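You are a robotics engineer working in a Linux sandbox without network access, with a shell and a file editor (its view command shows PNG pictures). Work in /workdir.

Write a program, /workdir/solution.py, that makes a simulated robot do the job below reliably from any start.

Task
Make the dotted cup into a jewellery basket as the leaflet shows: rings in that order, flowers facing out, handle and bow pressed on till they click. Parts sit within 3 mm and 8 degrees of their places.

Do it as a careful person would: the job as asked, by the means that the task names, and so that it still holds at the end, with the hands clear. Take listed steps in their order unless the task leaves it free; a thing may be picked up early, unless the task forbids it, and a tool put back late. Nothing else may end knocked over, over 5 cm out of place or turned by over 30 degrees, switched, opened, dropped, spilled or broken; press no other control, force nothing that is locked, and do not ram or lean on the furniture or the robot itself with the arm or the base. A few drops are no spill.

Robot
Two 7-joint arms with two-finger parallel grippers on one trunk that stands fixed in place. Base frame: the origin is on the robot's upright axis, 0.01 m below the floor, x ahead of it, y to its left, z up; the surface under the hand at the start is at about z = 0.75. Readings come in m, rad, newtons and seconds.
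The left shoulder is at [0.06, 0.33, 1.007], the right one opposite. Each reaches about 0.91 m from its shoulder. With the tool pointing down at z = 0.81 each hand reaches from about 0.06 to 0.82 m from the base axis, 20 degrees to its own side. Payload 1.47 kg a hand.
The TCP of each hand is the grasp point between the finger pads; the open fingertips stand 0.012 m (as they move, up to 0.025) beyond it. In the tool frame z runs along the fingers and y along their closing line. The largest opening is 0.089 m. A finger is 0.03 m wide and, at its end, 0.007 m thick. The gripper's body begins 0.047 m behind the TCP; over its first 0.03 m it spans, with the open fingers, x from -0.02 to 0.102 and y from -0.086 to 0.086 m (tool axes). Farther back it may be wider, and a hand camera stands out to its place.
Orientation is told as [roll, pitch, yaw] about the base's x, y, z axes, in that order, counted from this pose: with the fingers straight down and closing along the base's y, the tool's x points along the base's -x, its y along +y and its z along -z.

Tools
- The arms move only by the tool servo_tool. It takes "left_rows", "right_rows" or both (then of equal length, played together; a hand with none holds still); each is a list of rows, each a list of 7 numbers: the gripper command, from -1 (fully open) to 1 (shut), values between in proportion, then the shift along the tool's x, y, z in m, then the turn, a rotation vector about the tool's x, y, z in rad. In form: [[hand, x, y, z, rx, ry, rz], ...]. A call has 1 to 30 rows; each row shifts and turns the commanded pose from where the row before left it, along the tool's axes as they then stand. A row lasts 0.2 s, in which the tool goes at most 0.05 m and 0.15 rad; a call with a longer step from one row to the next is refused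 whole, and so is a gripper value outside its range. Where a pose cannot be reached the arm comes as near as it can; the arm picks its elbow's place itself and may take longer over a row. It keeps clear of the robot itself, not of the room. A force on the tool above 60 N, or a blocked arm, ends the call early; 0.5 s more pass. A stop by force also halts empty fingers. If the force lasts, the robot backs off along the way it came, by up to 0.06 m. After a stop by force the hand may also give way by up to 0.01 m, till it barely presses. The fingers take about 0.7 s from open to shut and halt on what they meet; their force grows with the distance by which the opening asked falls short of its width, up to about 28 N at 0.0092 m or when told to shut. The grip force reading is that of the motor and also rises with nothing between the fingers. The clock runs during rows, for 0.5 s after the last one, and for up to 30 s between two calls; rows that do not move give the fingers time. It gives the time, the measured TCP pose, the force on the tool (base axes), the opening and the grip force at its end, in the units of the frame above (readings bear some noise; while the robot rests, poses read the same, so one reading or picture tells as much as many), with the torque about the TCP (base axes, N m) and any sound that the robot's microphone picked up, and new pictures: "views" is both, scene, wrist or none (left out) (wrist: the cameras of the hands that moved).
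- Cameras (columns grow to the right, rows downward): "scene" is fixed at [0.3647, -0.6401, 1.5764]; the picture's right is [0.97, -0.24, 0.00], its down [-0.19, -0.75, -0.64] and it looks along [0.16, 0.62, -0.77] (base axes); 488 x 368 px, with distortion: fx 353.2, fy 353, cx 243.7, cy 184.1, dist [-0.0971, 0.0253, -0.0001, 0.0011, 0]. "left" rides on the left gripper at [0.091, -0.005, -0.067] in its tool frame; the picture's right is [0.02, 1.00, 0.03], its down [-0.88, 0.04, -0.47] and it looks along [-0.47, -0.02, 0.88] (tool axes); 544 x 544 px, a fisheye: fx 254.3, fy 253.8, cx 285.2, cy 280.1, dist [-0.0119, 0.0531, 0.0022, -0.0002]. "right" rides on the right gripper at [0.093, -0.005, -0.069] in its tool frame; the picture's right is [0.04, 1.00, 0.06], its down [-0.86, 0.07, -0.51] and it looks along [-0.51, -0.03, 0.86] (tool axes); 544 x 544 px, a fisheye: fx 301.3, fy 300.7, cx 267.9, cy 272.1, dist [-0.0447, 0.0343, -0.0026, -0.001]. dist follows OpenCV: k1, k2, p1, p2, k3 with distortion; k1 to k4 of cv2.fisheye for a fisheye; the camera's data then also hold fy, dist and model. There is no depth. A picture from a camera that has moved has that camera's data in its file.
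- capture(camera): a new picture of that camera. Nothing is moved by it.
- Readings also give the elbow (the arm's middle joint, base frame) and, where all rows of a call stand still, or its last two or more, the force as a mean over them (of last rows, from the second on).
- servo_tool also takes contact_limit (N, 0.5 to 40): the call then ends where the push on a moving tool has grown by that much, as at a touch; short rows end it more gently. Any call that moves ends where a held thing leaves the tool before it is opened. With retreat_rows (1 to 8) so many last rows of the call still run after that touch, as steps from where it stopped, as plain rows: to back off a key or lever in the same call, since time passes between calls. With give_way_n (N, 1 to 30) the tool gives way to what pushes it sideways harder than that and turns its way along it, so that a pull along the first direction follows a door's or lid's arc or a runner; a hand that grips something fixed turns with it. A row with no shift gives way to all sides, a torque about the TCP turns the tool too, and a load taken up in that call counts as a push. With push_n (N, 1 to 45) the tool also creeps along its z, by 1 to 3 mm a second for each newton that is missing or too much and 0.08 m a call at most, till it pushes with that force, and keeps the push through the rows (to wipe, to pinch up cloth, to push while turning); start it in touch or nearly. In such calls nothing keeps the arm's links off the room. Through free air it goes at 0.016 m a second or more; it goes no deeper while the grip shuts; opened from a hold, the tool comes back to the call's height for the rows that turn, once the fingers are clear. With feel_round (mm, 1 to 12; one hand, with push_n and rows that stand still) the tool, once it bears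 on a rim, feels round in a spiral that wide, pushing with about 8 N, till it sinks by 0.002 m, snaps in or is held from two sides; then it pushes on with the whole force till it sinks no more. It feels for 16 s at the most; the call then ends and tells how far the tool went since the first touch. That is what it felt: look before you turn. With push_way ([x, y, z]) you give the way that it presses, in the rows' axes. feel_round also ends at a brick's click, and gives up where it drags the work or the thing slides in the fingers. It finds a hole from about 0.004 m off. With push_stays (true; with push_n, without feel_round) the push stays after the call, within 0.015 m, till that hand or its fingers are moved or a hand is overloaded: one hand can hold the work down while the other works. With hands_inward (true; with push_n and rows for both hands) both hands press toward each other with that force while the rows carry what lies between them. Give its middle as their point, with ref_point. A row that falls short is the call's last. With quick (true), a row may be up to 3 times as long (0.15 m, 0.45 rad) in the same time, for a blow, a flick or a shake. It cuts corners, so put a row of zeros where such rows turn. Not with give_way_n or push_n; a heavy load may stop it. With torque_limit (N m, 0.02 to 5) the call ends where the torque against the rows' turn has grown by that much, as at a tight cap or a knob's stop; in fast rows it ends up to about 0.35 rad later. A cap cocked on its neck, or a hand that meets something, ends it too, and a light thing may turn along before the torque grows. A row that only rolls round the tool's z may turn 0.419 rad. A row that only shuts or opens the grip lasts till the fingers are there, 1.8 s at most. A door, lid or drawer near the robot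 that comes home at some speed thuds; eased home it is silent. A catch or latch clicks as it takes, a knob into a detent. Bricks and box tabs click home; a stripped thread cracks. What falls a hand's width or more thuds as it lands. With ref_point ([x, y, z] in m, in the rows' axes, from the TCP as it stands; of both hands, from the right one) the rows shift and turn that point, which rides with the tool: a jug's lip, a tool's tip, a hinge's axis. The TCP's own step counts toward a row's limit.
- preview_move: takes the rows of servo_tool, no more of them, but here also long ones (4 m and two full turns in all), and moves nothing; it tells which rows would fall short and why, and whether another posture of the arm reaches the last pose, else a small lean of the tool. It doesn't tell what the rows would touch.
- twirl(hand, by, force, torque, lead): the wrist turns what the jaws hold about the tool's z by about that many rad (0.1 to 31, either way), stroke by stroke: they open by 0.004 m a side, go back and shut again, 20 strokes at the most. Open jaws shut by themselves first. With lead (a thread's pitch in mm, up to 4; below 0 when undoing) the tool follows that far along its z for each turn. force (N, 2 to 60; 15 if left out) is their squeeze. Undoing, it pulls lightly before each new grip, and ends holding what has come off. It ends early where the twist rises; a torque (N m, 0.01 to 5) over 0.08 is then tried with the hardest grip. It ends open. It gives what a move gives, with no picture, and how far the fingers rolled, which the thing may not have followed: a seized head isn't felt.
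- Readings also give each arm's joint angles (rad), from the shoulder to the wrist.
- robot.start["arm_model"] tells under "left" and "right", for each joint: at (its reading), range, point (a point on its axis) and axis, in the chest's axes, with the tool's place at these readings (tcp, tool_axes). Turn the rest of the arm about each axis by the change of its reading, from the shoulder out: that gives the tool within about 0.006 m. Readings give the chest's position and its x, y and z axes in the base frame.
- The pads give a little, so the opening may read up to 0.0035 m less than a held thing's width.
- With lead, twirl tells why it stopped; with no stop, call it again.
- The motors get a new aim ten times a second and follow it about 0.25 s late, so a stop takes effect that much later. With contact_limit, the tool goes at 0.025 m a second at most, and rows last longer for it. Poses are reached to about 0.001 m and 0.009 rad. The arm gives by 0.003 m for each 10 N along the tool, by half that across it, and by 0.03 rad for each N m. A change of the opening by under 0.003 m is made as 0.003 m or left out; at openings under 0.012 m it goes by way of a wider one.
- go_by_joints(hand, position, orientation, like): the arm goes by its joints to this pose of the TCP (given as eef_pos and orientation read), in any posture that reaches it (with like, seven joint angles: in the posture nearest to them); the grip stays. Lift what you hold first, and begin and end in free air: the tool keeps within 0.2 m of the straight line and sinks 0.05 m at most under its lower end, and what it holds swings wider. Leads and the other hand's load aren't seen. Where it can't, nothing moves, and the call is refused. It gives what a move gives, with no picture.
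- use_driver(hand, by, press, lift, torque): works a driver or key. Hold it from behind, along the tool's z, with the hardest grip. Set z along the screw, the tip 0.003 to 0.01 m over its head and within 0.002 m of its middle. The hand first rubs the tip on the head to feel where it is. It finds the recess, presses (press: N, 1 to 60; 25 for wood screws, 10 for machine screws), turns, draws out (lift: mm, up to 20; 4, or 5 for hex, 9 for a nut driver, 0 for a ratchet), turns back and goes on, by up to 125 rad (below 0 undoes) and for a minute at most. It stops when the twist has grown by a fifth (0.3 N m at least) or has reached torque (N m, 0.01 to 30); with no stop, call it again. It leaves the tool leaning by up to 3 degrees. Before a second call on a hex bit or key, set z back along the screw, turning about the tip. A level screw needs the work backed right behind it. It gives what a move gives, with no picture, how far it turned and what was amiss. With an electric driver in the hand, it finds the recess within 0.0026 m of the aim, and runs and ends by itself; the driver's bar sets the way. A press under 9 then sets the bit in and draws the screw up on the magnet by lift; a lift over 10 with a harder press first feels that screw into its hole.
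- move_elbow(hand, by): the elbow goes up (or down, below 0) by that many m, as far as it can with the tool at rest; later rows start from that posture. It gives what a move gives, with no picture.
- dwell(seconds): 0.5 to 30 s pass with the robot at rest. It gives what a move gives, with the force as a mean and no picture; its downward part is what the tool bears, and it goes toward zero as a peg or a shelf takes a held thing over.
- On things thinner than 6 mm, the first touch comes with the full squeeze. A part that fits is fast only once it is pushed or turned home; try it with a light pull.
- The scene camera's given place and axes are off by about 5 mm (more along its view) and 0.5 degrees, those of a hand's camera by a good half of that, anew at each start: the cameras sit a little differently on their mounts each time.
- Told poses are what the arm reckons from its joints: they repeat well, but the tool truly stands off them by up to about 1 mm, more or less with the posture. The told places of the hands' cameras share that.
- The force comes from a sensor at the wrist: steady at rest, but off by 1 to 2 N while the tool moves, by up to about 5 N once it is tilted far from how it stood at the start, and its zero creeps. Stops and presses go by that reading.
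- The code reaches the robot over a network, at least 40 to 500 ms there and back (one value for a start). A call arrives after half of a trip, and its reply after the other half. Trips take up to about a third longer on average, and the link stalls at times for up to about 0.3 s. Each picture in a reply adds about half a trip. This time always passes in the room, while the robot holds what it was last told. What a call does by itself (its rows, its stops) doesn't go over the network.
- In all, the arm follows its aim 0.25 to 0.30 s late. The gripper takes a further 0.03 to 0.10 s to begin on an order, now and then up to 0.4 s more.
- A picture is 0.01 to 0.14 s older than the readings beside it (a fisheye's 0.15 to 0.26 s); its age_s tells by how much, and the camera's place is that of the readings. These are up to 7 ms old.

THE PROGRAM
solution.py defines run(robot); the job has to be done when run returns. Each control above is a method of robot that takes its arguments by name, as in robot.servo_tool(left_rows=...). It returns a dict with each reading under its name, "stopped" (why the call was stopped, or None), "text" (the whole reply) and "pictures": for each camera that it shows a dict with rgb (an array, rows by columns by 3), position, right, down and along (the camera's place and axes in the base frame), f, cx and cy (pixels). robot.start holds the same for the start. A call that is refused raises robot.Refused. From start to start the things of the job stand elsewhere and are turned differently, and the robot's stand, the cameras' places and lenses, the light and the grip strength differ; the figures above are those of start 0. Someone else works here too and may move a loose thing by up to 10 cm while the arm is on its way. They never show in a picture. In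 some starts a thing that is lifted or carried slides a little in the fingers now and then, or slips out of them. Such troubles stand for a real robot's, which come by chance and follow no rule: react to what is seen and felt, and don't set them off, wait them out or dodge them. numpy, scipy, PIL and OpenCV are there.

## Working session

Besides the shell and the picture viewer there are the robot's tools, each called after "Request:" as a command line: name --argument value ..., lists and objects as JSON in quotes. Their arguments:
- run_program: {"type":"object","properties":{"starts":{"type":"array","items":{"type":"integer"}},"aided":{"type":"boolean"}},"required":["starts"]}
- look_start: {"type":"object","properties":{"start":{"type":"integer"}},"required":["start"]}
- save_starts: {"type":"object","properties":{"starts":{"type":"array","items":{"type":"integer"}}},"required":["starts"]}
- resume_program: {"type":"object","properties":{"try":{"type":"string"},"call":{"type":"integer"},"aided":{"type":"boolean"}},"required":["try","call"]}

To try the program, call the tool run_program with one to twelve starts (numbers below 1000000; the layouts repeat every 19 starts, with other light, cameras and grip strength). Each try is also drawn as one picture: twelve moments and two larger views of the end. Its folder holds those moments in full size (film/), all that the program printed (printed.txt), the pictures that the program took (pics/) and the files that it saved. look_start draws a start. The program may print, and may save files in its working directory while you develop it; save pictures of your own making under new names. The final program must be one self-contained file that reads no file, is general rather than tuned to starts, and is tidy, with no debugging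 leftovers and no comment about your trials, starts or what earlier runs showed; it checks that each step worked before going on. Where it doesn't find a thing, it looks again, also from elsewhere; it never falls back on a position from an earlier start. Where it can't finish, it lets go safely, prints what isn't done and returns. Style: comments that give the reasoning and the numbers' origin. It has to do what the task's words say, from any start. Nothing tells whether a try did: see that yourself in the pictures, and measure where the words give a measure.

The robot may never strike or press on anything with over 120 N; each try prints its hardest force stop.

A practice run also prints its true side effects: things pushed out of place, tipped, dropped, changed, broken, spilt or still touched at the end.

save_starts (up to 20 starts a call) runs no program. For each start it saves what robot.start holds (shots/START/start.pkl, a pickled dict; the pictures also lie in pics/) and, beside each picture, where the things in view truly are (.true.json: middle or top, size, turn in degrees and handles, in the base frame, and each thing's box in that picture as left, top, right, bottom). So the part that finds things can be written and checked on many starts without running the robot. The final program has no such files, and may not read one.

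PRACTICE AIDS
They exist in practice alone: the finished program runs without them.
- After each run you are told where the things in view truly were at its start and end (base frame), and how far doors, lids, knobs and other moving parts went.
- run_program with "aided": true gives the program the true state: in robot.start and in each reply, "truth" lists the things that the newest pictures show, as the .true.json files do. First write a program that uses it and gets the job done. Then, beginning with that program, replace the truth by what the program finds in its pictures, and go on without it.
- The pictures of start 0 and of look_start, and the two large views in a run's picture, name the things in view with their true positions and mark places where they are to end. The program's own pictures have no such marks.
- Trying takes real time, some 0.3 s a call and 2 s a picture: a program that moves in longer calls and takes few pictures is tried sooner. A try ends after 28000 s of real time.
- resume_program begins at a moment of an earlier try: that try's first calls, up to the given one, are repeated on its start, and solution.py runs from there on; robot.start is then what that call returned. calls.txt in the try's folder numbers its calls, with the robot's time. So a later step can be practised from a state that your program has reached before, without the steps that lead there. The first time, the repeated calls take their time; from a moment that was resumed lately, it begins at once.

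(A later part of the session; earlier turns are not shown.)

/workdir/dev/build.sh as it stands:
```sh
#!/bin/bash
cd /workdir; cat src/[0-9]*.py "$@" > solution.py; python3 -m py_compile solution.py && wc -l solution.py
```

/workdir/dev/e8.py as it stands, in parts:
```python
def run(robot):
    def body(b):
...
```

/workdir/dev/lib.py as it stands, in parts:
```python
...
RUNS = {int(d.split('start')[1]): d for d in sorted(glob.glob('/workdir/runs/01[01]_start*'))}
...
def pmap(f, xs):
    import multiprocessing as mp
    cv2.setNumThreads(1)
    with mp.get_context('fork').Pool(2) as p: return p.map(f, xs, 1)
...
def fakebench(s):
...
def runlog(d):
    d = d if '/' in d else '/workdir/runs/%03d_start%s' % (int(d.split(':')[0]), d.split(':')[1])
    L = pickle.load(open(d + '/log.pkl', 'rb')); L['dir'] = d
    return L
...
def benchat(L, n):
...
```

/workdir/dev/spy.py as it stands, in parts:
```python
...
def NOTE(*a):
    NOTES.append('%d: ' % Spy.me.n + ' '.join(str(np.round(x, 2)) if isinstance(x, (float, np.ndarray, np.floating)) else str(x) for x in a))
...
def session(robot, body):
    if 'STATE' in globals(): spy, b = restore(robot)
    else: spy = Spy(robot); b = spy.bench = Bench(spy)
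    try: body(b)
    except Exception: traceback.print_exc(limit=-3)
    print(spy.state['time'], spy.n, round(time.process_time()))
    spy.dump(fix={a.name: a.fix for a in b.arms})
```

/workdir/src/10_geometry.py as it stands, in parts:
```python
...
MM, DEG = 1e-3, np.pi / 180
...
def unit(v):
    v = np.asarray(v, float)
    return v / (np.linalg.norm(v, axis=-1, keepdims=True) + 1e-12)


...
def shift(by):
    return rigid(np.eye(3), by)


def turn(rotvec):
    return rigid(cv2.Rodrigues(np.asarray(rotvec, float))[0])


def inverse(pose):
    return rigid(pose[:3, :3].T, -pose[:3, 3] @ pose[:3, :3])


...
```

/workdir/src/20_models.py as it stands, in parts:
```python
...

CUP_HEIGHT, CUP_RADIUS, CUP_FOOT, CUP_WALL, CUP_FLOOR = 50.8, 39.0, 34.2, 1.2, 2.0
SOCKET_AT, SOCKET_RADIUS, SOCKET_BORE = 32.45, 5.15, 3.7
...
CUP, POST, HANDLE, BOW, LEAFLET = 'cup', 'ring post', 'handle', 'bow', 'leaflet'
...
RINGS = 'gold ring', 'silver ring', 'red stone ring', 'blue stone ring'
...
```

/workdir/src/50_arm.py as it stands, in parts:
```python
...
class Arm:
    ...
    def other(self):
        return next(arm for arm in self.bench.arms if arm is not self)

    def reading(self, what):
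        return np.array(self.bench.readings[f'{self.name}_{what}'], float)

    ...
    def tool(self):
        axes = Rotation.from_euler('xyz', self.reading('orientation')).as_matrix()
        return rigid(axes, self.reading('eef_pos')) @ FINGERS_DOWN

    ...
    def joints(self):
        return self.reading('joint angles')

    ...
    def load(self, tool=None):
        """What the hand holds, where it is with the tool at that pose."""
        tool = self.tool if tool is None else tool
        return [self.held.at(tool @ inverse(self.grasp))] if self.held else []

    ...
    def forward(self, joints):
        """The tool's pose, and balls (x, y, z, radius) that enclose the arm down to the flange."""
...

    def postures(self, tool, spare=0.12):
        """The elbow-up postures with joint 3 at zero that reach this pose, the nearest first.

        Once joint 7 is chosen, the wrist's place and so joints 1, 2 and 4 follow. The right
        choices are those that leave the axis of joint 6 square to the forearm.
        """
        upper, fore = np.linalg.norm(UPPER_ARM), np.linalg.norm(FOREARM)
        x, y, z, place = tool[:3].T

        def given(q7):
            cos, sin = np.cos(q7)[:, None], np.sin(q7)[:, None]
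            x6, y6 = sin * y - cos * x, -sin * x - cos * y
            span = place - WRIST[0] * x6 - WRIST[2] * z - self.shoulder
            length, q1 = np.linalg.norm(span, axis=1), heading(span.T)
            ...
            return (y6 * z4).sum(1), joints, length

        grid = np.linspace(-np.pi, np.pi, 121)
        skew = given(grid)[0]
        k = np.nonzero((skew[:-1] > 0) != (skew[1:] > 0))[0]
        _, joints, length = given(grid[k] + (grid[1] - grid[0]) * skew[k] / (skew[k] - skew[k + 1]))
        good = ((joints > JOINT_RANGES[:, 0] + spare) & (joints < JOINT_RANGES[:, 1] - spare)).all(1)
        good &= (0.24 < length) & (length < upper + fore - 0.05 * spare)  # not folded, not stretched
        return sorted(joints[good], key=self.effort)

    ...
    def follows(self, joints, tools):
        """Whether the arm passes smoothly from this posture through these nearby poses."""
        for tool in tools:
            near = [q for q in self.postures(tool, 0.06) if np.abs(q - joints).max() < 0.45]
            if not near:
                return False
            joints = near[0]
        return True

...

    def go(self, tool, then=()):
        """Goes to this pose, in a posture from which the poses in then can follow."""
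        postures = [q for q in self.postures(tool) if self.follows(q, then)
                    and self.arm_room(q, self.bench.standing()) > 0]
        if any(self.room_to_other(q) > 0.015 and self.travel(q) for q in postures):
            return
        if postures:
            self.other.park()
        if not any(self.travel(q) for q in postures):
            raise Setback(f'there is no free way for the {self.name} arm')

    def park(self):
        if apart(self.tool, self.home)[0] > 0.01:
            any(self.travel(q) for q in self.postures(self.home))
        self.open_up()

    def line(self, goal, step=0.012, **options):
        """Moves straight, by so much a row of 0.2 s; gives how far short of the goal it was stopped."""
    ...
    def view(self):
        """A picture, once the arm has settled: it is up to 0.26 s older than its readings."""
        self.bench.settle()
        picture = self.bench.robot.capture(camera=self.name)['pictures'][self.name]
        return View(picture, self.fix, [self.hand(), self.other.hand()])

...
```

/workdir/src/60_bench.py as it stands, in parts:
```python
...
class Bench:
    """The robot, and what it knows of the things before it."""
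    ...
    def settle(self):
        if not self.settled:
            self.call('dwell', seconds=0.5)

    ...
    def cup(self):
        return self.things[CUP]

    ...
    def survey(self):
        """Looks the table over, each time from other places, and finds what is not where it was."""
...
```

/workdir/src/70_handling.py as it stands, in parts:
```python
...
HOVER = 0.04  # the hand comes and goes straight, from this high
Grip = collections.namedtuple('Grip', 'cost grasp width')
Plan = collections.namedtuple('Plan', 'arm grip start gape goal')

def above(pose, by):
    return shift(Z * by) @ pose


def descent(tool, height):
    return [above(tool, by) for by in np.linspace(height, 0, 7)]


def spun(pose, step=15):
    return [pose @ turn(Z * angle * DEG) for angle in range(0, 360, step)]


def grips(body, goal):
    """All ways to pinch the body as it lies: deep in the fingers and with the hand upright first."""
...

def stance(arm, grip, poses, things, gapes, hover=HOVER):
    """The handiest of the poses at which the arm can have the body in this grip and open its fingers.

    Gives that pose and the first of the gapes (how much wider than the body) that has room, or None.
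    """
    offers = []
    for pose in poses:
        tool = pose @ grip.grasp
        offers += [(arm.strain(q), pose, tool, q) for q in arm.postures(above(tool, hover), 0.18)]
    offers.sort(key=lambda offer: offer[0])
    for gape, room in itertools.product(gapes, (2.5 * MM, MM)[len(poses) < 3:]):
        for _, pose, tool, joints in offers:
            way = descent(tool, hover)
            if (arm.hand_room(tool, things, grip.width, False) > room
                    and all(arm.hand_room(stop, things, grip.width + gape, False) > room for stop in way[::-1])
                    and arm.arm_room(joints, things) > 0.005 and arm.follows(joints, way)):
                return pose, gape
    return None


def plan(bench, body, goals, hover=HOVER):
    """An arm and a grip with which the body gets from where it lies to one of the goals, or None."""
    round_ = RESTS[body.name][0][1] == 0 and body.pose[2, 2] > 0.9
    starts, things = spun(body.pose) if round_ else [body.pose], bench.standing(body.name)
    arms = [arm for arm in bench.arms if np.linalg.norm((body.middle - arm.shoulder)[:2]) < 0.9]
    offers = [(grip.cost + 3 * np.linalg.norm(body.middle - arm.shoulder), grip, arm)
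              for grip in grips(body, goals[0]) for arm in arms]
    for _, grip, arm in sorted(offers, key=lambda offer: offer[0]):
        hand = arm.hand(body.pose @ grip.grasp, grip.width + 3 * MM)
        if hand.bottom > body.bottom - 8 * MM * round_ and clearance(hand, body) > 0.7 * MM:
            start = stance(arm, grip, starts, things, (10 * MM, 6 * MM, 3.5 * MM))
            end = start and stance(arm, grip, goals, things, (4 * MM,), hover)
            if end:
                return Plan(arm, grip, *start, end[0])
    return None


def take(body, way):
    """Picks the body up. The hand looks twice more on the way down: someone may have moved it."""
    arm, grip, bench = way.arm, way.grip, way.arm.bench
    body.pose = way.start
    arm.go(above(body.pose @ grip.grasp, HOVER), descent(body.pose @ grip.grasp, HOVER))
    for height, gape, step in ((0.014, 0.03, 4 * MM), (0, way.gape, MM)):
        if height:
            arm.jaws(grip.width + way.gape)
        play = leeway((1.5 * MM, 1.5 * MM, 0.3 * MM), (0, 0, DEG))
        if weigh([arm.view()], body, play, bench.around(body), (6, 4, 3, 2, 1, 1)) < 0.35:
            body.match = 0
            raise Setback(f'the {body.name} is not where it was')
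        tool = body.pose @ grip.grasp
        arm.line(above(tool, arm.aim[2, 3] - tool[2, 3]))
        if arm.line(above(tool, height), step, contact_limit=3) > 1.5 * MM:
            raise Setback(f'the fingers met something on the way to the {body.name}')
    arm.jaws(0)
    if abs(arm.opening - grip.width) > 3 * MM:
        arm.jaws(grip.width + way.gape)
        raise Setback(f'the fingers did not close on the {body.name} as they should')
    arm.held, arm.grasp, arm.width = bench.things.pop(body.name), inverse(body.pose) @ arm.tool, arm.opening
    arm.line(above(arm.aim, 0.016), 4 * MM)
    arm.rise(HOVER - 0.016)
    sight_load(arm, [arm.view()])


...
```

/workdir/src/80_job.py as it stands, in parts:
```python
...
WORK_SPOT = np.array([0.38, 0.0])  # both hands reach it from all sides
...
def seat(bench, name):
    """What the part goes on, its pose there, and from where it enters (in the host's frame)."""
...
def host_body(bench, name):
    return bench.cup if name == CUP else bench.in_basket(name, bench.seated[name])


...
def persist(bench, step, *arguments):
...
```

Request:
resume_program --try "013_start4" --call 282

```text
start 4: the program ran to its end; ended at 434 s after 14 calls; force stops 0; side effects: jb white is still touched; picture: runs/015_start4/film.png
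truly, at the start (base frame, m): basket body middle [0.712, -0.04, 0.776], turned -84.0 degrees; ring post middle [0.688, 0.332, 0.78], turned -58.0 degrees; wide gold ring middle [0.629, 0.25, 0.766], turned -105.0 degrees; blue stone ring middle [0.7, 0.22, 0.766], turned 91.0 degrees; red stone ring middle [0.599, 0.18, 0.766], turned -51.0 degrees; wide silver ring middle [0.668, 0.15, 0.766], turned 160.0 degrees; white flower peg middle [0.427, -0.299, 0.76], turned 2.0 degrees; yellow flower peg middle [0.581, -0.403, 0.76], turned -62.0 degrees; arched handle middle [0.62, -0.263, 0.806], turned -109.0 degrees; white bow middle [0.572, -0.239, 0.76], turned 27.0 degrees; trim board middle [0.578, -0.294, 0.763], turned -109.0 degrees; ring board middle [0.708, 0.215, 0.758], turned -114.0 degrees
truly, at the end (base frame, m): basket body middle [0.38, 0.0, 0.776], turned -90.0 degrees; ring post middle [0.38, 0.0, 0.78], turned -101.0 degrees; wide gold ring middle [0.629, 0.25, 0.766], turned -105.0 degrees; blue stone ring middle [0.38, -0.001, 0.762], turned 105.0 degrees; red stone ring middle [0.599, 0.18, 0.766], turned -51.0 degrees; wide silver ring middle [0.668, 0.15, 0.766], turned 160.0 degrees; white flower peg middle [0.548, -0.224, 1.062], turned -43.0 degrees; yellow flower peg middle [0.581, -0.403, 0.76], turned -62.0 degrees; arched handle middle [0.62, -0.263, 0.806], turned -109.0 degrees; white bow middle [0.572, -0.239, 0.76], turned 27.0 degrees; trim board middle [0.578, -0.294, 0.763], turned -109.0 degrees
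433.9 292 1
```

```bash
cd /workdir && grep -v REFUSED runs/015_start4/notes.txt | cut -c1-200
```

```text
285: flipped, nearer leaflet ok [ 0.69 -0.02  1.  ] 0.26 [ 0.28  0.42  0.03  1.78 -1.36 -0.14  0.65] None 8.7
287: flipped, nearer leaflet ok [0.59 0.03 0.99] 0.35 [ 0.31  0.42 -0.01  1.77 -1.71 -0.54  0.67] None 8.7
289: flipped, farther out ok [ 0.75 -0.21  1.  ] 0.19 [-0.09  0.6  -0.01  1.5  -1.7  -0.55  0.65] None 8.7
291: away ok [ 0.58 -0.6   1.02] 0.33 [-0.76  0.2  -0.04  2.   -1.7  -0.55  0.68] None 8.7
291: flip there NO [ 0.6  -0.68  1.  ] 0.41 [-0.6   0.2   0.    2.   -1.01  0.24  0.65]
291: flip there 2 NO [ 0.44 -0.65  0.9 ] 0.4 [-0.6   0.2   0.    2.   -0.3   1.    0.65]
292: in ok [ 0.52 -0.23  1.08] 0.43 [-0.2  -0.3  -0.    2.4  -1.71 -0.54  0.67] None 8.7
292: flip in NO [ 0.59 -0.32  1.07] 0.36 [ 0.   -0.3   0.    2.4  -1.01  0.24  0.65]
292: flip in 2 NO [ 0.48 -0.34  1.  ] 0.41 [ 0.1  -0.3   0.    2.3  -0.3   1.    0.65]
```

```bash
cd /workdir && cat > tmp/t.py <<'E'
exec(open('/workdir/dev/lib.py').read())
L=runlog('13:4')
b=benchat(L,280); a=b.right; up=a.tool[2,:3]
q0=np.array([-0.16,0.41,-0.02,1.81,-1.72,-0.55,0.70]); q1=np.array([-0.76,0.2,-0.04,2.,-1.7,-0.55,0.68]); q2=np.array([-0.2,-0.3,0,2.4,-1.71,-0.54,0.67])
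for ok,p,q in [(1,np.array([-0.41,0.40,-0.03,1.91,-2.42,-1.33,0.72]),q0),(1,q0,[-0.04,0.42,-0.01,1.77,-1.37,-0.15,0.67]),(0,q0,[0.02, 0.42, -0.0, 1.75, -1.19, 0.04, 0.66]),(0,q0,[0.08, 0.42, 0.0, 1.73, -1.01, 0.24, 0.65]),(0,q0,[0.32, 0.43, 0.02, 1.65, -0.3, 1.02, 0.6]),(1,q0,[0.3, 0.42, 0, 1.77, -1.37, -0.15, 0.67]),(0,q1,[-0.6, 0.2, 0, 2.0, -1.01, 0.24, 0.65]),(0,q2,[0, -0.3, 0, 2.4, -1.01, 0.24, 0.65]),(1,q1,q2),(0,np.array([-0.21,0.17,-0.05,2.24,-2.30,-1.17,0.75]),[0.02,0.25,0,2.02,-1.4,-0.18,0.69])]:
    T=a.forward(np.array(q))[0]; T0=a.forward(p)[0]; P=a.load(T)[0].pose
    print(ok,'tilt since pick %.0f'%(np.arccos(T[2,:3]@up)/DEG),'in this leg %.0f'%(np.arccos(T[2,:3]@T0[2,:3])/DEG),'peg z up %.0f'%(np.arccos(P[2,2])/DEG), 'tool x z',T[2,0].round(2),'y z',T[2,1].round(2))
E
python3 tmp/t.py
```

```text
1 tilt since pick 27 in this leg 27 peg z up 95 tool x z 0.67 y z 0.47
1 tilt since pick 28 in this leg 2 peg z up 97 tool x z 0.69 y z 0.47
0 tilt since pick 25 in this leg 3 peg z up 97 tool x z 0.69 y z 0.43
0 tilt since pick 21 in this leg 6 peg z up 93 tool x z 0.67 y z 0.38
0 tilt since pick 37 in this leg 41 peg z up 57 tool x z 0.16 y z 0.19
1 tilt since pick 28 in this leg 2 peg z up 98 tool x z 0.69 y z 0.47
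0 tilt since pick 21 in this leg 9 peg z up 91 tool x z 0.64 y z 0.38
0 tilt since pick 22 in this leg 13 peg z up 96 tool x z 0.7 y z 0.38
1 tilt since pick 35 in this leg 6 peg z up 98 tool x z 0.65 y z 0.57
0 tilt since pick 24 in this leg 25 peg z up 94 tool x z 0.67 y z 0.43
```

```bash
cd /workdir && python3 - <<'E'
def sub(f, *pairs):
    s=open(f).read()
    for a,b in zip(pairs[::2],pairs[1::2]):
        assert s.count(a)==1,(f,a,s.count(a)); s=s.replace(a,b)
    open(f,'w').write(s)
open('dev/ed.py','w').write('''def sub(f, *pairs):
    f = f if '/' in f else __import__('glob').glob('/workdir/src/%s*' % f)[0]
    s = open(f).read()
    for a, b in zip(pairs[::2], pairs[1::2]):
        assert s.count(a) == 1, (f, a, s.count(a)); s = s.replace(a, b)
    open(f, 'w').write(s)
''')
exec(open('dev/ed.py').read())
sub('20','50.8, 39.0, 34.2, 1.2, 2.0','50.8, 39.0, 34.2, 1.2, 4.8')
sub('50','''    def postures(self, tool, spare=0.12):''','''    def postures(self, tool, spare=0.12, bend=0):''',
'''square to the forearm.
''','''square to the forearm. bend is the sign
        that joint 6 must have: with something in the hand, the robot refuses to flip the wrist.
''',
'''        return sorted(joints[good], key=self.effort)''','''        bend = np.sign(self.joints[5]) if self.held else bend
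        return sorted(joints[good & (joints[:, 5] * bend >= 0.5 * spare * abs(bend))], key=self.effort)''',
'''self.postures(tool, 0.06) if''','''self.postures(tool, 0.06, np.sign(joints[5])) if''',
'''    def go(self, tool, then=()):''','''    def go(self, tool, then=(), bend=0):''',
'''[q for q in self.postures(tool) if self.follows(q, then)''','''[q for q in self.postures(tool, bend=bend) if self.follows(q, then)''')
sub('70',"'arm grip start gape goal'","'arm bend grip start gape goal'",
'def stance(arm, grip,','def stance(arm, bend, grip,','above(tool, hover), 0.18)]','above(tool, hover), 0.18, bend)]',
'''    offers = [(grip.cost + 3 * np.linalg.norm(body.middle - arm.shoulder), grip, arm)
              for grip in grips(body, goals[0]) for arm in arms]
    for _, grip, arm in''','''    offers = [(grip.cost + 3 * np.linalg.norm(body.middle - arm.shoulder) - 0.1 * bend, grip, arm, bend)
              for grip in grips(body, goals[0]) for arm in arms for bend in (1, -1)]
    for _, grip, arm, bend in''',
'start = stance(arm, grip,','start = stance(arm, bend, grip,','start and stance(arm, grip,','start and stance(arm, bend, grip,',
'Plan(arm, grip, *start','Plan(arm, bend, grip, *start',
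'descent(body.pose @ grip.grasp, HOVER))','descent(body.pose @ grip.grasp, HOVER), way.bend)')
E
cat dev/c6.py
```

```text
exec(open('/workdir/dev/lib.py').read())
FIX=pickle.load(open('tmp/fix3.pkl','rb')); size=1.074; table=0.7462
TH={}
for f in glob.glob('shots/17/pics/*.true.json'):
    for t in json.load(open(f))['things']: TH[t['name']]=t
def sideways(c): return c[:,[0,2,1]]
def pegb(t):
    P=[Piece(box(t['hx'],t['hy'],(t['hz'],32)),'wood')]
    for s in(-1,1):
        P.append(Piece(np.vstack([box(t['lx'],(t['slot'],t['ly']),(t['cz'],t['hz'])),box(t['lx'],(t['mouth'],t['ly']),(t['z0'],t['cz']))])*(1,s,1),'wood'))
    for a in np.arange(6)*60*DEG:
        P.append(Piece(sideways(lathe((t['pr'],t['f0']),(t['pr'],t['f1']),at=(t['pc']*np.cos(a),t['fz']+t['pc']*np.sin(a)),count=12)),'white'))
    P.append(Piece(sideways(lathe((4,t['f0']),(4,7.4),at=(0,t['fz']),count=12)),'white'))
    return Shape(P,gap=1.2*MM)
def pegy(t):
    s=pegb(t); k=s.edges[:,5,2]==1; s.edges[k,5]=TINGES['yellow']; return s
def pillow(discs,half,bevel):
    return sideways(np.vstack([lathe((r-bevel,-half),(r,bevel-half),(r,half-bevel),(r-bevel,half),at=(x,z),count=16) for x,z,r in discs]))
def bowb(t):
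    c=t['c']
    wing=pillow([(t['wx'],c+t['wz'],t['wr']),(t['wx'],c-t['wz'],t['wr']),(2,c,t['w0'])],t['wy'],t['wb'])
    knot=pillow([(a*(t['kx']-2),c+b*(t['kz']-2),2) for a in(-1,1) for b in (-1,1)],t['ky'],1.2)
    P=[Piece(wing,'white'),Piece(wing*(-1,1,1),'white'),Piece(knot,'white')]
    for s in(-1,1):
        P.append(Piece(np.vstack([box(t['lx'],(t['slot'],t['ly']),(t['cz'],t['lz'])),box(t['lx'],(t['mouth'],t['ly']),(0,t['cz']))])*(1,s,1),'white'))
    return Shape(P,gap=1.2*MM)
tp=dict(hx=4.2,hy=4.2,hz=16,lx=4.2,ly=4.0,slot=1.7,mouth=3,cz=3,z0=0,pr=4,pc=7,f0=4.2,f1=6.7,fz=15)
tb=dict(c=14.8,wx=19,wz=4.5,wr=4,w0=2.5,wy=4,wb=1.3,kx=4.5,kz=4.8,ky=5.2,lx=5,slot=2.7,ly=5.4,cz=4.5,lz=9.3,mouth=4.1)
ims=[]
def best(vs,fn,th,poses,lw,fixed=()):
    r=[]
    for p in poses:
        b=Body(fn(th),p,size); sc=fit(vs,{b:lw},fixed,reaches=(10,8,6,5,4,3,2,1)); r.append((sc[0],b))
    r.sort(key=lambda a:-a[0]); print(np.round([a[0] for a in r],2)); b=r[0][1]
    return dict(views=vs,loose={b:lw},build={b:fn},kw=dict(fixed=fixed,slack=0.6*MM),b=b)
def centred(fn,th,R,c):
    b=Body(fn(th),R,size); return shift(np.array(c)-b.middle)@R
P='runs/004_start17/pics/'; Q='runs/006_start17/pics/'
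import re
lines=open('runs/006_start17/printed.txt').read().split('\n')
held=[(l,eval(lines[i+1])) for i,l in enumerate(lines) if ' roll ' in l][:7]
for name,fn,fh,th,pics,hp,hs in (('white flower peg',pegb,pegy,tp,(5,10,15,20),(14,16,18,21),held[:4]),('white bow',bowb,bowb,tb,(25,30,35,40),(42,45,47),held[4:7])):
    t=TH[name]; vs=[picview(P+'%03d_right'%i,FIX[17,'right'][0]) for i in pics]
    cs=[best(vs,fn,th,[centred(fn,th,turn(Z*(t['yaw']+a)*DEG)@turn(-X*90*DEG),t['centre']) for a in (0,90,180,270)],leeway(3*MM,2*DEG))]
    for i,(l,tt) in zip(hp,hs):
        p,o=[eval(x) for x in re.findall(r'\[.*?\]',l)[:2]]; w=float(l.split(']')[3].split()[0])
        T=rigid(Rotation.from_euler('xyz',o).as_matrix()@R0,p); hand=Body(hand_shape(round(w*1000,1)),T)
        v=picview(Q+'%03d_left'%i,FIX[17,'left'][0])
        Rs=[rigid(T[:3,:3])@turn(Z*a*DEG)@turn(X*90*DEG) for a in (0,90,180,270)]
        cs.append(best([v],fh,th,[centred(fh,th,R,tt['centre']) for R in Rs],leeway(1*MM,3*DEG),[hand]))
    refine(th,cs,rounds=3,reaches=(4,3),sigma=0.6); refine(th,cs,rounds=4,sigma=0.6)
    b=cs[0]['b']; print(b.middle,t,(b.bottom-table)/MM,np.ptp(b.shape.corners,axis=0)/MM)
    ims+=[overlay(v,[b]) for v in vs[:3]]+[overlay(c['views'][0],[c['b']],c['kw']['fixed']) for c in cs[1:][-3:]]
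tile(ims,'tmp/a.png',4)
def thin(t): return Shape([Piece(box(t['x'],t['fy'],(0,t['fh'])),'wood'),Piece(box(t['x'],t['y'],(t['fh'],t['h'])),'wood')],gap=2*MM)
def thick(t): return Shape([Piece(box(t['x'],t['y'],(0,t['h'])),'wood')],gap=2*MM)
vs=[picview(P+'%03d_right'%i,FIX[17,'right'][0]) for i in (5,10,15,20)]
ims=ims[6:]
for fn,th,px,z in ((thin,dict(x=12,fy=6,fh=4,y=0.8,h=22),(339,191),0.004),(thick,dict(x=11,y=2,h=16),(281.7,287.8),0)):
    v=vs[0]; r=v.rays(px); p=v.eye+r*(table+0.0054+z-v.eye[2])/r[2]; p[2]=table+0.0054
    c=best(vs,fn,th,[shift(p)@turn(Z*a*DEG) for a in range(0,180,20)],leeway((3*MM,3*MM,0.2*MM),(0,0,10*DEG)))
    refine(th,[c],rounds=6,reaches=(6,4,3),sigma=3); refine(th,[c],sigma=2); print(show(c['b'].pose),TH['trim board'])
    ims+=[overlay(v,[c['b']]) for v in vs[:2]]
tile(ims,'tmp/a.png',4)
```

```bash
cd /workdir && cat > dev/p1.py <<'E'
exec(open('/workdir/dev/lib.py').read())
names=[n for n in (CUP,POST,*RINGS,*PEGS,HANDLE,BOW) if len(sys.argv)<2 or any(n.startswith(k) for k in sys.argv[1].split(','))]
def one(s):
    b=fakebench(s); out='%2d '%s
    for n in (CUP,POST,*RINGS,*PEGS,HANDLE,BOW):
        t=time.process_time()
        if n==CUP:
            goals=[shift(np.r_[WORK_SPOT,b.table])@turn(-Z*90*DEG)]; hover=HOVER
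        else:
            h,pose,entry=seat(b,n); host=host_body(b,h); hover=entry[2]+0.02
            goals=spun(host.pose@pose,360 if n in PEGS else 180 if n in (HANDLE,BOW) else 15)
        if n in names:
            w=plan(b,b.things[n],goals,hover)
            out+='%s:%s(%.0fs) '%(n[:3],'%s%+d %.1f %.0f'%(w.arm.name[0],w.bend,w.grip.cost,w.grip.width/MM) if w else '------',time.process_time()-t)
        if n==CUP: b.cup.pose=goals[0]
        else: b.things.pop(n); b.seated[n]=inverse(b.cup.pose)@goals[0]
    return out
print('\n'.join(pmap(one,sorted({s%19:s for s in RUNS}.values()))))
E
time python3 dev/p1.py
```

```text
Still running in the background as job /tmp/bash_jobs.1000/6df2d84d1b81 (pid 4118).
```

```bash
cd /workdir && kill -- -$(cat /tmp/bash_jobs.1000/6df2d84d1b81/pid); cat > tmp/t.py <<'E'
exec(open('/workdir/dev/lib.py').read())
import cProfile,pstats
b=fakebench(4); b.cup.pose=shift(np.r_[WORK_SPOT,b.table])@turn(-Z*90*DEG)
def f():
  for n in (POST,RINGS[0],*PEGS,HANDLE,BOW):
    t=time.process_time()
    h,pose,entry=seat(b,n); host=host_body(b,h); hover=entry[2]+0.02
    goals=spun(host.pose@pose,360 if n in PEGS else 180 if n in (HANDLE,BOW) else 15)
    w=plan(b,b.things[n],goals,hover); print(n,w and (w.arm.name,w.bend,w.grip.cost),len(grips(b.things[n],goals[0])),time.process_time()-t,flush=True)
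    b.things.pop(n); b.seated[n]=inverse(b.cup.pose)@goals[0]
cProfile.run('f()','tmp/prof'); pstats.Stats('tmp/prof').sort_stats('cumtime').print_stats(14)
E
timeout 400 python3 tmp/t.py | cut -c1-150
```

```text
ring post ('left', 1, np.float64(4.0003556023300305e-12)) 792 0.4546706599999999
gold ring ('left', 1, np.float64(4.0001335577251054e-12)) 792 0.52266166
white flower peg ('right', 1, np.float64(1.6914121577342984)) 288 0.8674155199999998
yellow flower peg ('right', 1, np.float64(1.6914121577342984)) 288 0.8322397989999999
handle ('right', 1, np.float64(0.002741556782083949)) 2376 1.1494537399999998
bow ('right', 1, np.float64(2.4739783279186605)) 216 0.8093326799999998
Mon Jan  4 23:26:28 2027    tmp/prof

         7278413 function calls in 4.646 seconds

   Ordered by: cumulative time
   List reduced from 186 to 14 due to restriction <14>

   ncalls  tottime  percall  cumtime  percall filename:lineno(function)
        1    0.000    0.000    4.646    4.646 {built-in method builtins.exec}
        1    0.000    0.000    4.646    4.646 <string>:1(<module>)
        1    0.005    0.005    4.646    4.646 /workdir/tmp/t.py:4(f)
       12    0.278    0.023    3.729    0.311 /workdir/src/70_handling.py:36(grips)
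        6    0.037    0.006    2.742    0.457 /workdir/src/70_handling.py:74(plan)
    17424    0.056    0.000    1.683    0.000 /workdir/src/10_geometry.py:48(frame)
       68    0.002    0.000    0.635    0.009 /workdir/src/70_handling.py:54(stance)
      291    0.002    0.000    0.485    0.002 /workdir/src/50_arm.py:147(hand_room)
     3546    0.013    0.000    0.392    0.000 /workdir/src/50_arm.py:21(clearance)
     1467    0.003    0.000    0.308    0.000 /workdir/src/10_geometry.py:213(distance)
     1467    0.082    0.000    0.282    0.000 /workdir/src/10_geometry.py:169(distance)
```

```bash
cd /workdir && python3 - <<'E'
exec(open('dev/ed.py').read())
sub('dev/p1.py',"    return out\nprint('\\n'.join(pmap(one,sorted({s%19:s for s in RUNS}.values()))))","    print(out,flush=True)\npmap(one,sorted({s%19:s for s in RUNS}.values()))",
"            w=plan(b,b.things[n],goals,hover)\n","""            signal.alarm(25)
            try: w=plan(b,b.things[n],goals,hover)
            except ZeroDivisionError: w=None
            signal.alarm(0)
""","def one(s):\n","import signal; signal.signal(signal.SIGALRM,lambda *a:1/0)\ndef one(s):\n")
E
time timeout 550 python3 dev/p1.py
```

```text
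 2 cup:r+1 0.0 5(1s) rin:l+1 0.1 14(0s) gol:l+1 0.0 22(0s) sil:------(25s) red:------(25s) blu:l+1 0.0 22(0s) whi:r+1 1.7 8(0s) yel:r+1 1.7 8(0s) han:r+1 0.0 5(0s) bow:r+1 2.9 46(0s) 
 1 cup:l+1 0.0 5(1s) rin:l+1 0.1 13(0s) gol:l+1 0.0 21(0s) sil:------(25s) red:------(25s) blu:l+1 0.0 21(0s) whi:r+1 0.5 7(0s) yel:r+1 2.0 7(0s) han:r+1 0.0 4(0s) bow:------(0s) 
 4 cup:r+1 0.0 5(1s) rin:l+1 0.0 15(0s) gol:l+1 0.0 24(0s) sil:------(25s) red:------(25s) blu:l+1 0.0 24(0s) whi:r+1 1.7 8(0s) yel:r+1 1.7 8(0s) han:r+1 0.0 5(0s) bow:r+1 2.5 49(0s) 
 6 cup:l+1 0.0 5(1s) rin:l+1 0.0 13(0s) gol:l+1 0.0 21(0s) sil:------(25s) red:------(25s) blu:l+1 0.0 21(0s) whi:r+1 0.5 7(0s) yel:------(1s) han:r+1 0.1 4(0s) bow:------(0s) 
 7 cup:l+1 0.0 5(1s) rin:l+1 0.0 14(0s) gol:l+1 0.0 22(0s) sil:------(25s) red:------(25s) blu:l+1 0.0 22(0s) whi:r+1 0.5 7(0s) yel:r+1 2.0 7(0s) han:r+1 0.0 5(0s) bow:------(0s) 
 8 cup:l+1 0.0 5(1s) rin:l+1 0.0 13(0s) gol:l+1 0.0 21(0s) sil:------(25s) red:------(25s) blu:l+1 0.0 21(0s) whi:r+1 2.0 7(0s) yel:------(1s) han:r+1 0.0 4(0s) bow:r+1 2.9 43(0s) 
 9 cup:l+1 0.0 5(1s) rin:l+1 0.0 13(0s) gol:l+1 0.0 21(0s) sil:------(25s) red:------(25s) blu:l+1 0.0 21(0s) whi:r+1 2.1 7(0s) yel:r+1 2.1 7(0s) han:r+1 0.0 4(0s) bow:r+1 3.3 43(0s) 
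10 cup:l+1 0.0 5(1s) rin:l+1 0.4 14(0s) gol:l+1 0.0 23(0s) sil:------(25s) red:------(25s) blu:l+1 0.0 23(0s) whi:r+1 2.2 8(0s) yel:------(2s) han:r+1 0.0 5(0s) bow:r+1 2.9 46(0s) 
11 cup:r+1 0.0 5(1s) rin:l+1 0.0 14(0s) gol:l+1 0.0 22(0s) sil:------(25s) red:------(25s) blu:l+1 0.0 22(0s) whi:r+1 2.0 7(0s) yel:------(1s) han:r+1 0.0 5(0s) bow:------(0s) 
12 cup:r+1 0.0 5(1s) rin:l+1 0.1 14(0s) gol:l+1 0.0 22(0s) sil:------(25s) red:------(25s) blu:l+1 0.0 22(0s) whi:r+1 0.5 7(0s) yel:------(3s) han:r+1 0.0 5(0s) bow:r+1 2.9 44(0s) 
13 cup:l+1 0.0 5(1s) rin:l+1 0.0 15(0s) gol:l+1 0.0 23(0s) sil:------(25s) red:------(25s) blu:l+1 0.0 23(0s) whi:r+1 0.3 8(0s) yel:------(1s) han:r+1 0.0 5(0s) bow:r+1 2.9 48(0s) 
14 cup:r+1 0.1 5(1s) rin:l+1 0.0 13(0s) gol:l+1 0.0 21(0s) sil:------(25s) red:------(25s) blu:l+1 0.0 21(0s) whi:r+1 0.5 7(0s) yel:r+1 2.0 7(0s) han:r+1 0.0 4(0s) bow:------(0s) 
15 cup:r+1 0.0 5(1s) rin:r+1 0.4 14(0s) gol:r+1 0.0 23(0s) sil:------(25s) red:------(25s) blu:l+1 0.1 23(0s) whi:r+1 1.7 8(0s) yel:r+1 1.3 8(0s) han:r+1 0.0 5(0s) bow:r+1 2.9 47(0s) 
16 cup:r+1 0.0 5(1s) rin:l+1 0.4 14(0s) gol:l+1 0.0 22(0s) sil:------(25s) red:------(25s) blu:l+1 0.0 22(0s) whi:r+1 2.0 7(0s) yel:------(2s) han:r+1 0.0 5(0s) bow:------(0s) 
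17 cup:l+1 0.0 5(1s) rin:l+1 0.0 15(0s) gol:l+1 0.0 24(0s) sil:------(25s) red:------(25s) blu:l+1 0.0 24(0s) whi:r+1 1.7 8(0s) yel:r+1 1.7 8(0s) han:r+1 0.0 5(0s) bow:r+1 3.0 49(0s) 
18 cup:l+1 0.0 5(1s) rin:l+1 0.0 15(0s) gol:l+1 0.0 23(0s) sil:------(25s) red:------(25s) blu:l+1 0.0 23(0s) whi:r+1 1.7 8(0s) yel:------(1s) han:r+1 0.0 5(0s) bow:r+1 2.5 48(0s) 
19 cup:l+1 0.0 5(1s) rin:l+1 0.0 13(0s) gol:l+1 0.0 22(0s) sil:------(25s) red:------(25s) blu:l+1 0.0 22(0s) whi:r+1 2.0 7(0s) yel:r+1 0.5 7(0s) han:r+1 0.0 5(0s) bow:------(0s) 
22 cup:r+1 0.0 5(1s) rin:r+1 0.4 15(0s) gol:l+1 0.1 24(0s) sil:------(25s) red:------(25s) blu:r+1 0.1 24(0s) whi:r+1 0.3 8(0s) yel:------(0s) han:r+1 0.0 5(0s) bow:------(1s) 
24 cup:l+1 0.0 5(1s) rin:l+1 0.1 14(0s) gol:l+1 0.0 22(0s) sil:------(25s) red:------(25s) blu:l+1 0.0 22(0s) whi:r+1 0.5 8(0s) yel:------(1s) han:r+1 0.0 5(0s) bow:r+1 2.9 46(0s) 
real	8m53.592s
user	16m51.044s
sys	0m0.395s
```

```bash
cd /workdir && python3 - <<'E'
exec(open('dev/ed.py').read())
sub('70',"'arm bend grip start gape goal'","'arm grip start gape goal'",
'def stance(arm, bend, grip,','def stance(arm, grip,','above(tool, hover), 0.18, bend)]','above(tool, hover), 0.18, 1)]',
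'''    offers = [(grip.cost + 3 * np.linalg.norm(body.middle - arm.shoulder) - 0.1 * bend, grip, arm, bend)
              for grip in grips(body, goals[0]) for arm in arms for bend in (1, -1)]
    for _, grip, arm, bend in''','''    offers = [(grip.cost + 3 * np.linalg.norm(body.middle - arm.shoulder), grip, arm)
              for grip in grips(body, goals[0]) for arm in arms]
    for _, grip, arm in''',
'start = stance(arm, bend, grip,','start = stance(arm, grip,','start and stance(arm, bend, grip,','start and stance(arm, grip,',
'Plan(arm, bend, grip, *start','Plan(arm, grip, *start',
'descent(body.pose @ grip.grasp, HOVER), way.bend)','descent(body.pose @ grip.grasp, HOVER))')
sub('50','''    def go(self, tool, then=(), bend=0):''','''    def go(self, tool, then=()):''','bend=bend) if','bend=bool(then)) if')
E
cat > dev/e7.py <<'E'
def EXPERIMENT(bench, arm, name, home):
    bench.settle(); f0 = arm.reading('force'); way = unit((home - arm.aim)[:3, 3]); bench.heard = ''
    def say(what):
        NOTE(what, name[:5], 'left', (home - arm.tool)[:3, 3] @ way / MM, 'F', arm.reading('force') - f0, 'w', arm.opening / MM, (bench.readings['stopped'] or '')[:20], [l for l in bench.heard.split('\n') if 'heard' in l.lower()]); bench.heard = ''
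    over = 0 if name in RINGS else 10 * MM
    arm.line(shift(way * over) @ home, MM, contact_limit=3); say('touch')
    if name in (*PEGS, HANDLE, BOW):
        for k in range(30):
            if k % 4 == 0: arm.other.view()
            arm.line(shift(way * MM) @ arm.aim, 0.5 * MM); bench.settle(); say('push')
            if abs(arm.reading('force') - f0)[2] > (12 if name in PEGS else 30): break
def run(robot):
    def body(b):
        spy = b.robot
        spy.tag = 'survey'; b.survey(); NOTE({n[:6]: round(float(x.match), 2) for n, x in b.things.items()}, len(b.heaps))
        spy.tag = CUP; persist(b, fetch_cup); persist(b, Bench.gauge); NOTE(b.size, b.table / MM)
        for name in (*PEGS, HANDLE, BOW):
            spy.tag = name; persist(b, install, name)
        for a in b.arms: a.park()
    session(robot, body)
E
dev/build.sh dev/spy.py dev/e7.py
```

```text
1676 solution.py
```

Request:
run_program --starts '[17,6]' --aided true

```text
start 17: the program ran to its end; ended at 837 s after 641 calls; force stops 0; side effects: none; picture: runs/016_start17/film.png
truly, at the start (base frame, m): basket body middle [0.62, 0.084, 0.774], turned -62.0 degrees; ring post middle [0.652, 0.408, 0.777], turned -33.0 degrees; wide gold ring middle [0.501, 0.33, 0.763], turned -74.0 degrees; blue stone ring middle [0.576, 0.336, 0.763], turned 114.0 degrees; red stone ring middle [0.582, 0.261, 0.763], turned -44.0 degrees; wide silver ring middle [0.507, 0.255, 0.763], turned -24.0 degrees; white flower peg middle [0.507, -0.314, 0.758], turned -136.0 degrees; yellow flower peg middle [0.649, -0.347, 0.758], turned -18.0 degrees; arched handle middle [0.637, -0.243, 0.803], turned -90.0 degrees; white bow middle [0.547, -0.186, 0.758], turned 76.0 degrees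; ring board middle [0.587, 0.337, 0.756], turned -85.0 degrees; trim board middle [0.608, -0.286, 0.761], turned -90.0 degrees
truly, at the end (base frame, m): basket body middle [0.486, 0.027, 0.774], turned -80.0 degrees; ring post middle [0.652, 0.408, 0.777], turned -33.0 degrees; wide gold ring middle [0.501, 0.33, 0.763], turned -74.0 degrees; blue stone ring middle [0.576, 0.336, 0.763], turned 114.0 degrees; red stone ring middle [0.582, 0.261, 0.763], turned -44.0 degrees; wide silver ring middle [0.507, 0.255, 0.763], turned -24.0 degrees; white flower peg middle [0.443, 0.032, 0.801], turned -94.0 degrees; yellow flower peg middle [0.529, 0.035, 0.801], turned 99.0 degrees; arched handle middle [0.486, 0.027, 0.827], turned 100.0 degrees; white bow middle [0.486, 0.027, 0.88], turned 99.0 degrees; ring board middle [0.587, 0.337, 0.756], turned -85.0 degrees; trim board middle [0.608, -0.286, 0.761], turned -90.0 degrees
setback: the cup is not where it was
836.8 641 88

start 6: the program ran to its end; ended at 1074 s after 790 calls; force stops 0; side effects: none; picture: runs/016_start6/film.png
truly, at the start (base frame, m): basket body middle [0.713, 0.106, 0.765], turned -53.0 degrees; ring post middle [0.733, 0.307, 0.768], turned -95.0 degrees; wide gold ring middle [0.581, 0.347, 0.756], turned -70.0 degrees; blue stone ring middle [0.646, 0.361, 0.756], turned -50.0 degrees; red stone ring middle [0.66, 0.296, 0.756], turned 169.0 degrees; wide silver ring middle [0.595, 0.282, 0.756], turned -10.0 degrees; white flower peg middle [0.643, -0.296, 0.756], turned 138.0 degrees; yellow flower peg middle [0.707, -0.146, 0.751], turned 102.0 degrees; arched handle middle [0.786, -0.172, 0.791], turned -112.0 degrees; white bow middle [0.704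, -0.255, 0.751], turned 82.0 degrees; trim board middle [0.747, -0.198, 0.754], turned -112.0 degrees
truly, at the end (base frame, m): basket body middle [0.377, 0.009, 0.765], turned -91.0 degrees; ring post middle [0.733, 0.307, 0.768], turned -95.0 degrees; white flower peg middle [0.34, 0.018, 0.789], turned -100.0 degrees; yellow flower peg middle [0.416, 0.012, 0.789], turned 95.0 degrees; arched handle middle [0.377, 0.009, 0.812], turned -91.0 degrees; white bow middle [0.377, 0.009, 0.859], turned -92.0 degrees; ring board middle [0.656, 0.363, 0.749], turned -78.0 degrees
setback: the cup is not where it was
setback: the right arm did not get through
setback: the right hand gets no view of the handle
1074.0 790 137
```

```bash
cd /workdir; cut -c1-130 runs/016_start17/notes.txt
```

```text
62: {'leafle': 0.97, 'cup': 0.64, 'ring b': 0.81, 'trim b': 0.84, 'ring p': 0.86, 'handle': 0.84, 'gold r': 0.91, 'silver': 0.86, 
211: 1.08 746.23
248: align white flower peg 0.59 [ -3.16  -1.03 -18.88] [-0.45 -7.29 -1.41]
252: align white flower peg 0.56 [0.29 0.43 0.32] [-0.56  1.01  1.58]
256: align white flower peg 0.6 [-0.55  0.6  -0.41] [0.39 0.45 1.47]
260: align white flower peg 0.63 [ 0.37 -0.    0.06] [0.11 0.26 1.26]
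264: touch white left 0.13 F [-0.2  0.1  0.1] w 8.8 stopped in row 8 (ri []
268: push white left -0.17 F [-0.3  0.4  2.5] w 8.8  []
270: push white left -0.39 F [-0.7 -0.2  4.3] w 8.8  []
272: push white left -0.3 F [-0.6 -0.2  6.3] w 8.8  []
274: push white left -0.4 F [-0.8  0.2  7.9] w 8.8  []
277: push white left -0.61 F [-1.  -0.1  9.5] w 8.8  []
279: push white left -0.93 F [-1.3 -0.3 11.3] w 8.8  []
281: push white left -1.06 F [-1.7 -0.6 12.9] w 8.8  []
288: seated white flower peg 0.63 [ -0.27 -35.91  35.36] [-4.57  0.38 -1.98]
332: align yellow flower peg 0.79 [  2.23   0.4  -18.11] [-1.31  1.63  0.44]
336: align yellow flower peg 0.77 [ 0.31 -0.47 -0.47] [-0.18  0.18 -0.59]
340: align yellow flower peg 0.75 [-0.03  1.02  0.67] [-0.13 -0.13 -0.22]
344: align yellow flower peg 0.77 [ 0.33 -0.36 -0.37] [-0.16  0.41  0.1 ]
348: touch yello left 0.11 F [0.  0.  0.8] w 8.8 stopped in row 10 (r []
352: push yello left 0.02 F [-0.3 -0.2  8.8] w 8.8  []
354: push yello left -0.92 F [1.4 0.3 1.8] w 8.8  []
356: push yello left -1.43 F [0.5 0.6 3.3] w 8.8  []
358: push yello left -1.71 F [ 0.1 -0.1  7.6] w 8.8  []
361: push yello left -2.1 F [1.  0.1 8.1] w 8.8  []
363: push yello left -2.32 F [1.1 0.3 9. ] w 8.8  []
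365: push yello left -2.52 F [1.4 0.3 9.4] w 8.8  []
367: push yello left -2.83 F [ 1.5  0.2 10.3] w 8.8  []
370: push yello left -3.19 F [ 1.7 -0.1 10.6] w 8.8  []
372: push yello left -3.58 F [ 1.4 -0.5 12.3] w 8.8  []
379: seated yellow flower peg 0.66 [-1.6  41.65 33.18] [-3.53  0.54  2.91]
416: align handle 0.89 [  5.76  -0.63 -19.82] [ 0.96 -0.11  3.91]
420: align handle 0.9 [ 0.2   0.06 -0.75] [-0.27 -0.11 -0.28]
424: align handle 0.9 [-0.63  0.25  0.66] [0.33 0.13 0.26]
428: align handle 0.9 [ 0.76 -0.41 -0.57] [-0.33 -0.1  -0.06]
432: touch handl left 2.95 F [0.  0.3 1. ] w 4.8 stopped in row 10 (r []
436: push handl left 2.75 F [-0.1  0.1  2. ] w 4.8  []
438: push handl left 2.65 F [-0.2  0.1  3.8] w 4.8  []
440: push handl left 2.55 F [-0.1  0.2  4.9] w 4.8  []
442: push handl left 2.45 F [-0.4  0.1  6.2] w 4.8  []
445: push handl left 2.35 F [-0.1 -0.1  7.5] w 4.8  []
447: push handl left 2.35 F [-0.2  0.   9.1] w 4.8  []
449: push handl left 1.35 F [-0.2  0.1  9.3] w 4.8  ['heard: snaptime: 625.7']
451: push handl left 1.35 F [-0.5  0.3  9.3] w 4.8  []
454: push handl left 1.15 F [-0.2  0.  11.5] w 4.8  []
456: push handl left 1.15 F [ 0.1 -0.1 11.8] w 4.8  []
458: push handl left 1.05 F [ 0.1 -0.3 13. ] w 4.8  []
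460: push handl left 1.05 F [ 0.2  0.1 14.3] w 4.8  []
463: push handl left 1.35 F [-0.1  0.2 15.7] w 4.8  []
465: push handl left 1.05 F [-0.4 -0.3 16.8] w 4.8  []
467: push handl left 0.35 F [ 0.3  0.8 12.6] w 4.8  []
469: push handl left -0.55 F [-2.  -0.2 18.2] w 4.8  []
472: push handl left -1.45 F [-2.4 -0.4 19.7] w 4.8  []
474: push handl left -2.25 F [-0.3  1.1 13.4] w 4.8  []
476: push handl left -3.35 F [-0.8  0.2 17.9] w 4.8  []
478: push handl left -3.35 F [-0.5 -0.2 19.1] w 4.8  []
481: push handl left -4.35 F [ 0.5  1.3 15.6] w 4.8  []
483: push handl left -6.05 F [-1.1 -1.2 23.4] w 4.8  []
485: push handl left -7.15 F [-0.3 -1.3 21.6] w 4.8  []
487: push handl left -7.65 F [-0.3  0.8 18.5] w 4.8  []
490: push handl left -8.05 F [-0.4 -0.2 19.6] w 4.8  []
492: push handl left -9.55 F [-0.9 -0.7 19.6] w 4.8  []
494: push handl left -10.75 F [ 0.4  0.6 15.1] w 4.8  []
496: push handl left -11.55 F [ 0.4  0.3 17.9] w 4.8  []
499: push handl left -12.15 F [-0.8 -2.2 23. ] w 4.8  []
501: push handl left -12.55 F [-0.5 -0.1 20.6] w 4.8  []
508: seated handle 0.54 [-0.71 -0.08 21.51] [-0.42 -0.37  0.6 ]
545: align bow -0.0 [  3.73  -0.64 -14.52] [ 1.07 -4.36  2.06]
549: align bow 0.12 [-0.85  2.03  6.15] [ 0.91  2.12 -2.49]
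553: align bow 0.08 [ 0.55 -0.08 -0.25] [-0.3  -2.01  1.68]
557: align bow 0.11 [ 0.2  -0.52 -0.1 ] [-0.75 -1.02  1.69]
560: touch bow left 0.76 F [-0.3  0.3  1.4] w 49.6 stopped in row 16 (r []
564: push bow left 0.56 F [-0.2  0.4  2.5] w 49.6  []
566: push bow left 0.26 F [0.  0.5 3.4] w 49.6  []
568: push bow left -0.84 F [-0.1  0.1  4.4] w 49.6  ['heard: snaptime: 760.1']
570: push bow left -0.94 F [0.  0.4 5.4] w 49.6  []
573: push bow left -1.04 F [-0.1  0.   6.9] w 49.6  []
575: push bow left -1.14 F [0.  0.2 8. ] w 49.6  []
577: push bow left -1.04 F [ 0.3 -0.3  9.5] w 49.6  []
579: push bow left -1.04 F [0.2 0.  9.4] w 49.6  []
582: push bow left -1.14 F [ 0.3  0.3 10.7] w 49.6  []
584: push bow left -1.24 F [ 0.2  0.  12. ] w 49.6  []
586: push bow left -1.34 F [ 0.2  0.7 13.2] w 49.6  []
588: push bow left -1.44 F [ 0.1  0.4 14.7] w 49.6  []
591: push bow left -1.54 F [-0.1  0.3 16. ] w 49.6  []
593: push bow left -1.64 F [-0.4  0.2 17.6] w 49.6  []
595: push bow left -1.84 F [ 0.3  0.  19. ] w 49.6  []
597: push bow left -1.94 F [-0.1  0.3 20.3] w 49.6  []
600: push bow left -1.84 F [ 0.3 -0.1 21.6] w 49.6  []
602: push bow left -2.14 F [-0.1 -0.3 22.9] w 49.6  []
604: push bow left -2.14 F [ 0.6 -0.2 23. ] w 49.6  []
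606: push bow left -2.24 F [ 0.4 -0.1 24.5] w 49.6  []
609: push bow left -2.44 F [ 0.7  0.3 25.4] w 49.3  []
611: push bow left -2.84 F [ 0.4  0.3 26.6] w 49.6  []
613: push bow left -3.54 F [ 0.9  0.4 27.5] w 49.6  []
615: push bow left -4.14 F [ 1.1  0.3 27.5] w 49.6  []
618: push bow left -4.53 F [ 0.7  0.5 27.5] w 49.6  []
620: push bow left -7.03 F [ 1.1  0.9 25.4] w 49.6  []
622: push bow left -7.93 F [ 0.7  0.4 25.8] w 49.6  []
624: push bow left -8.83 F [ 0.6  0.4 25.5] w 49.6  []
627: push bow left -11.73 F [-0.1  1.  24. ] w 49.3  []
629: push bow left -12.13 F [-0.2  0.8 25. ] w 49.3  []
636: seated bow -0.05 [-1.55 -1.57 90.03] [0.37 0.4  7.52]
```

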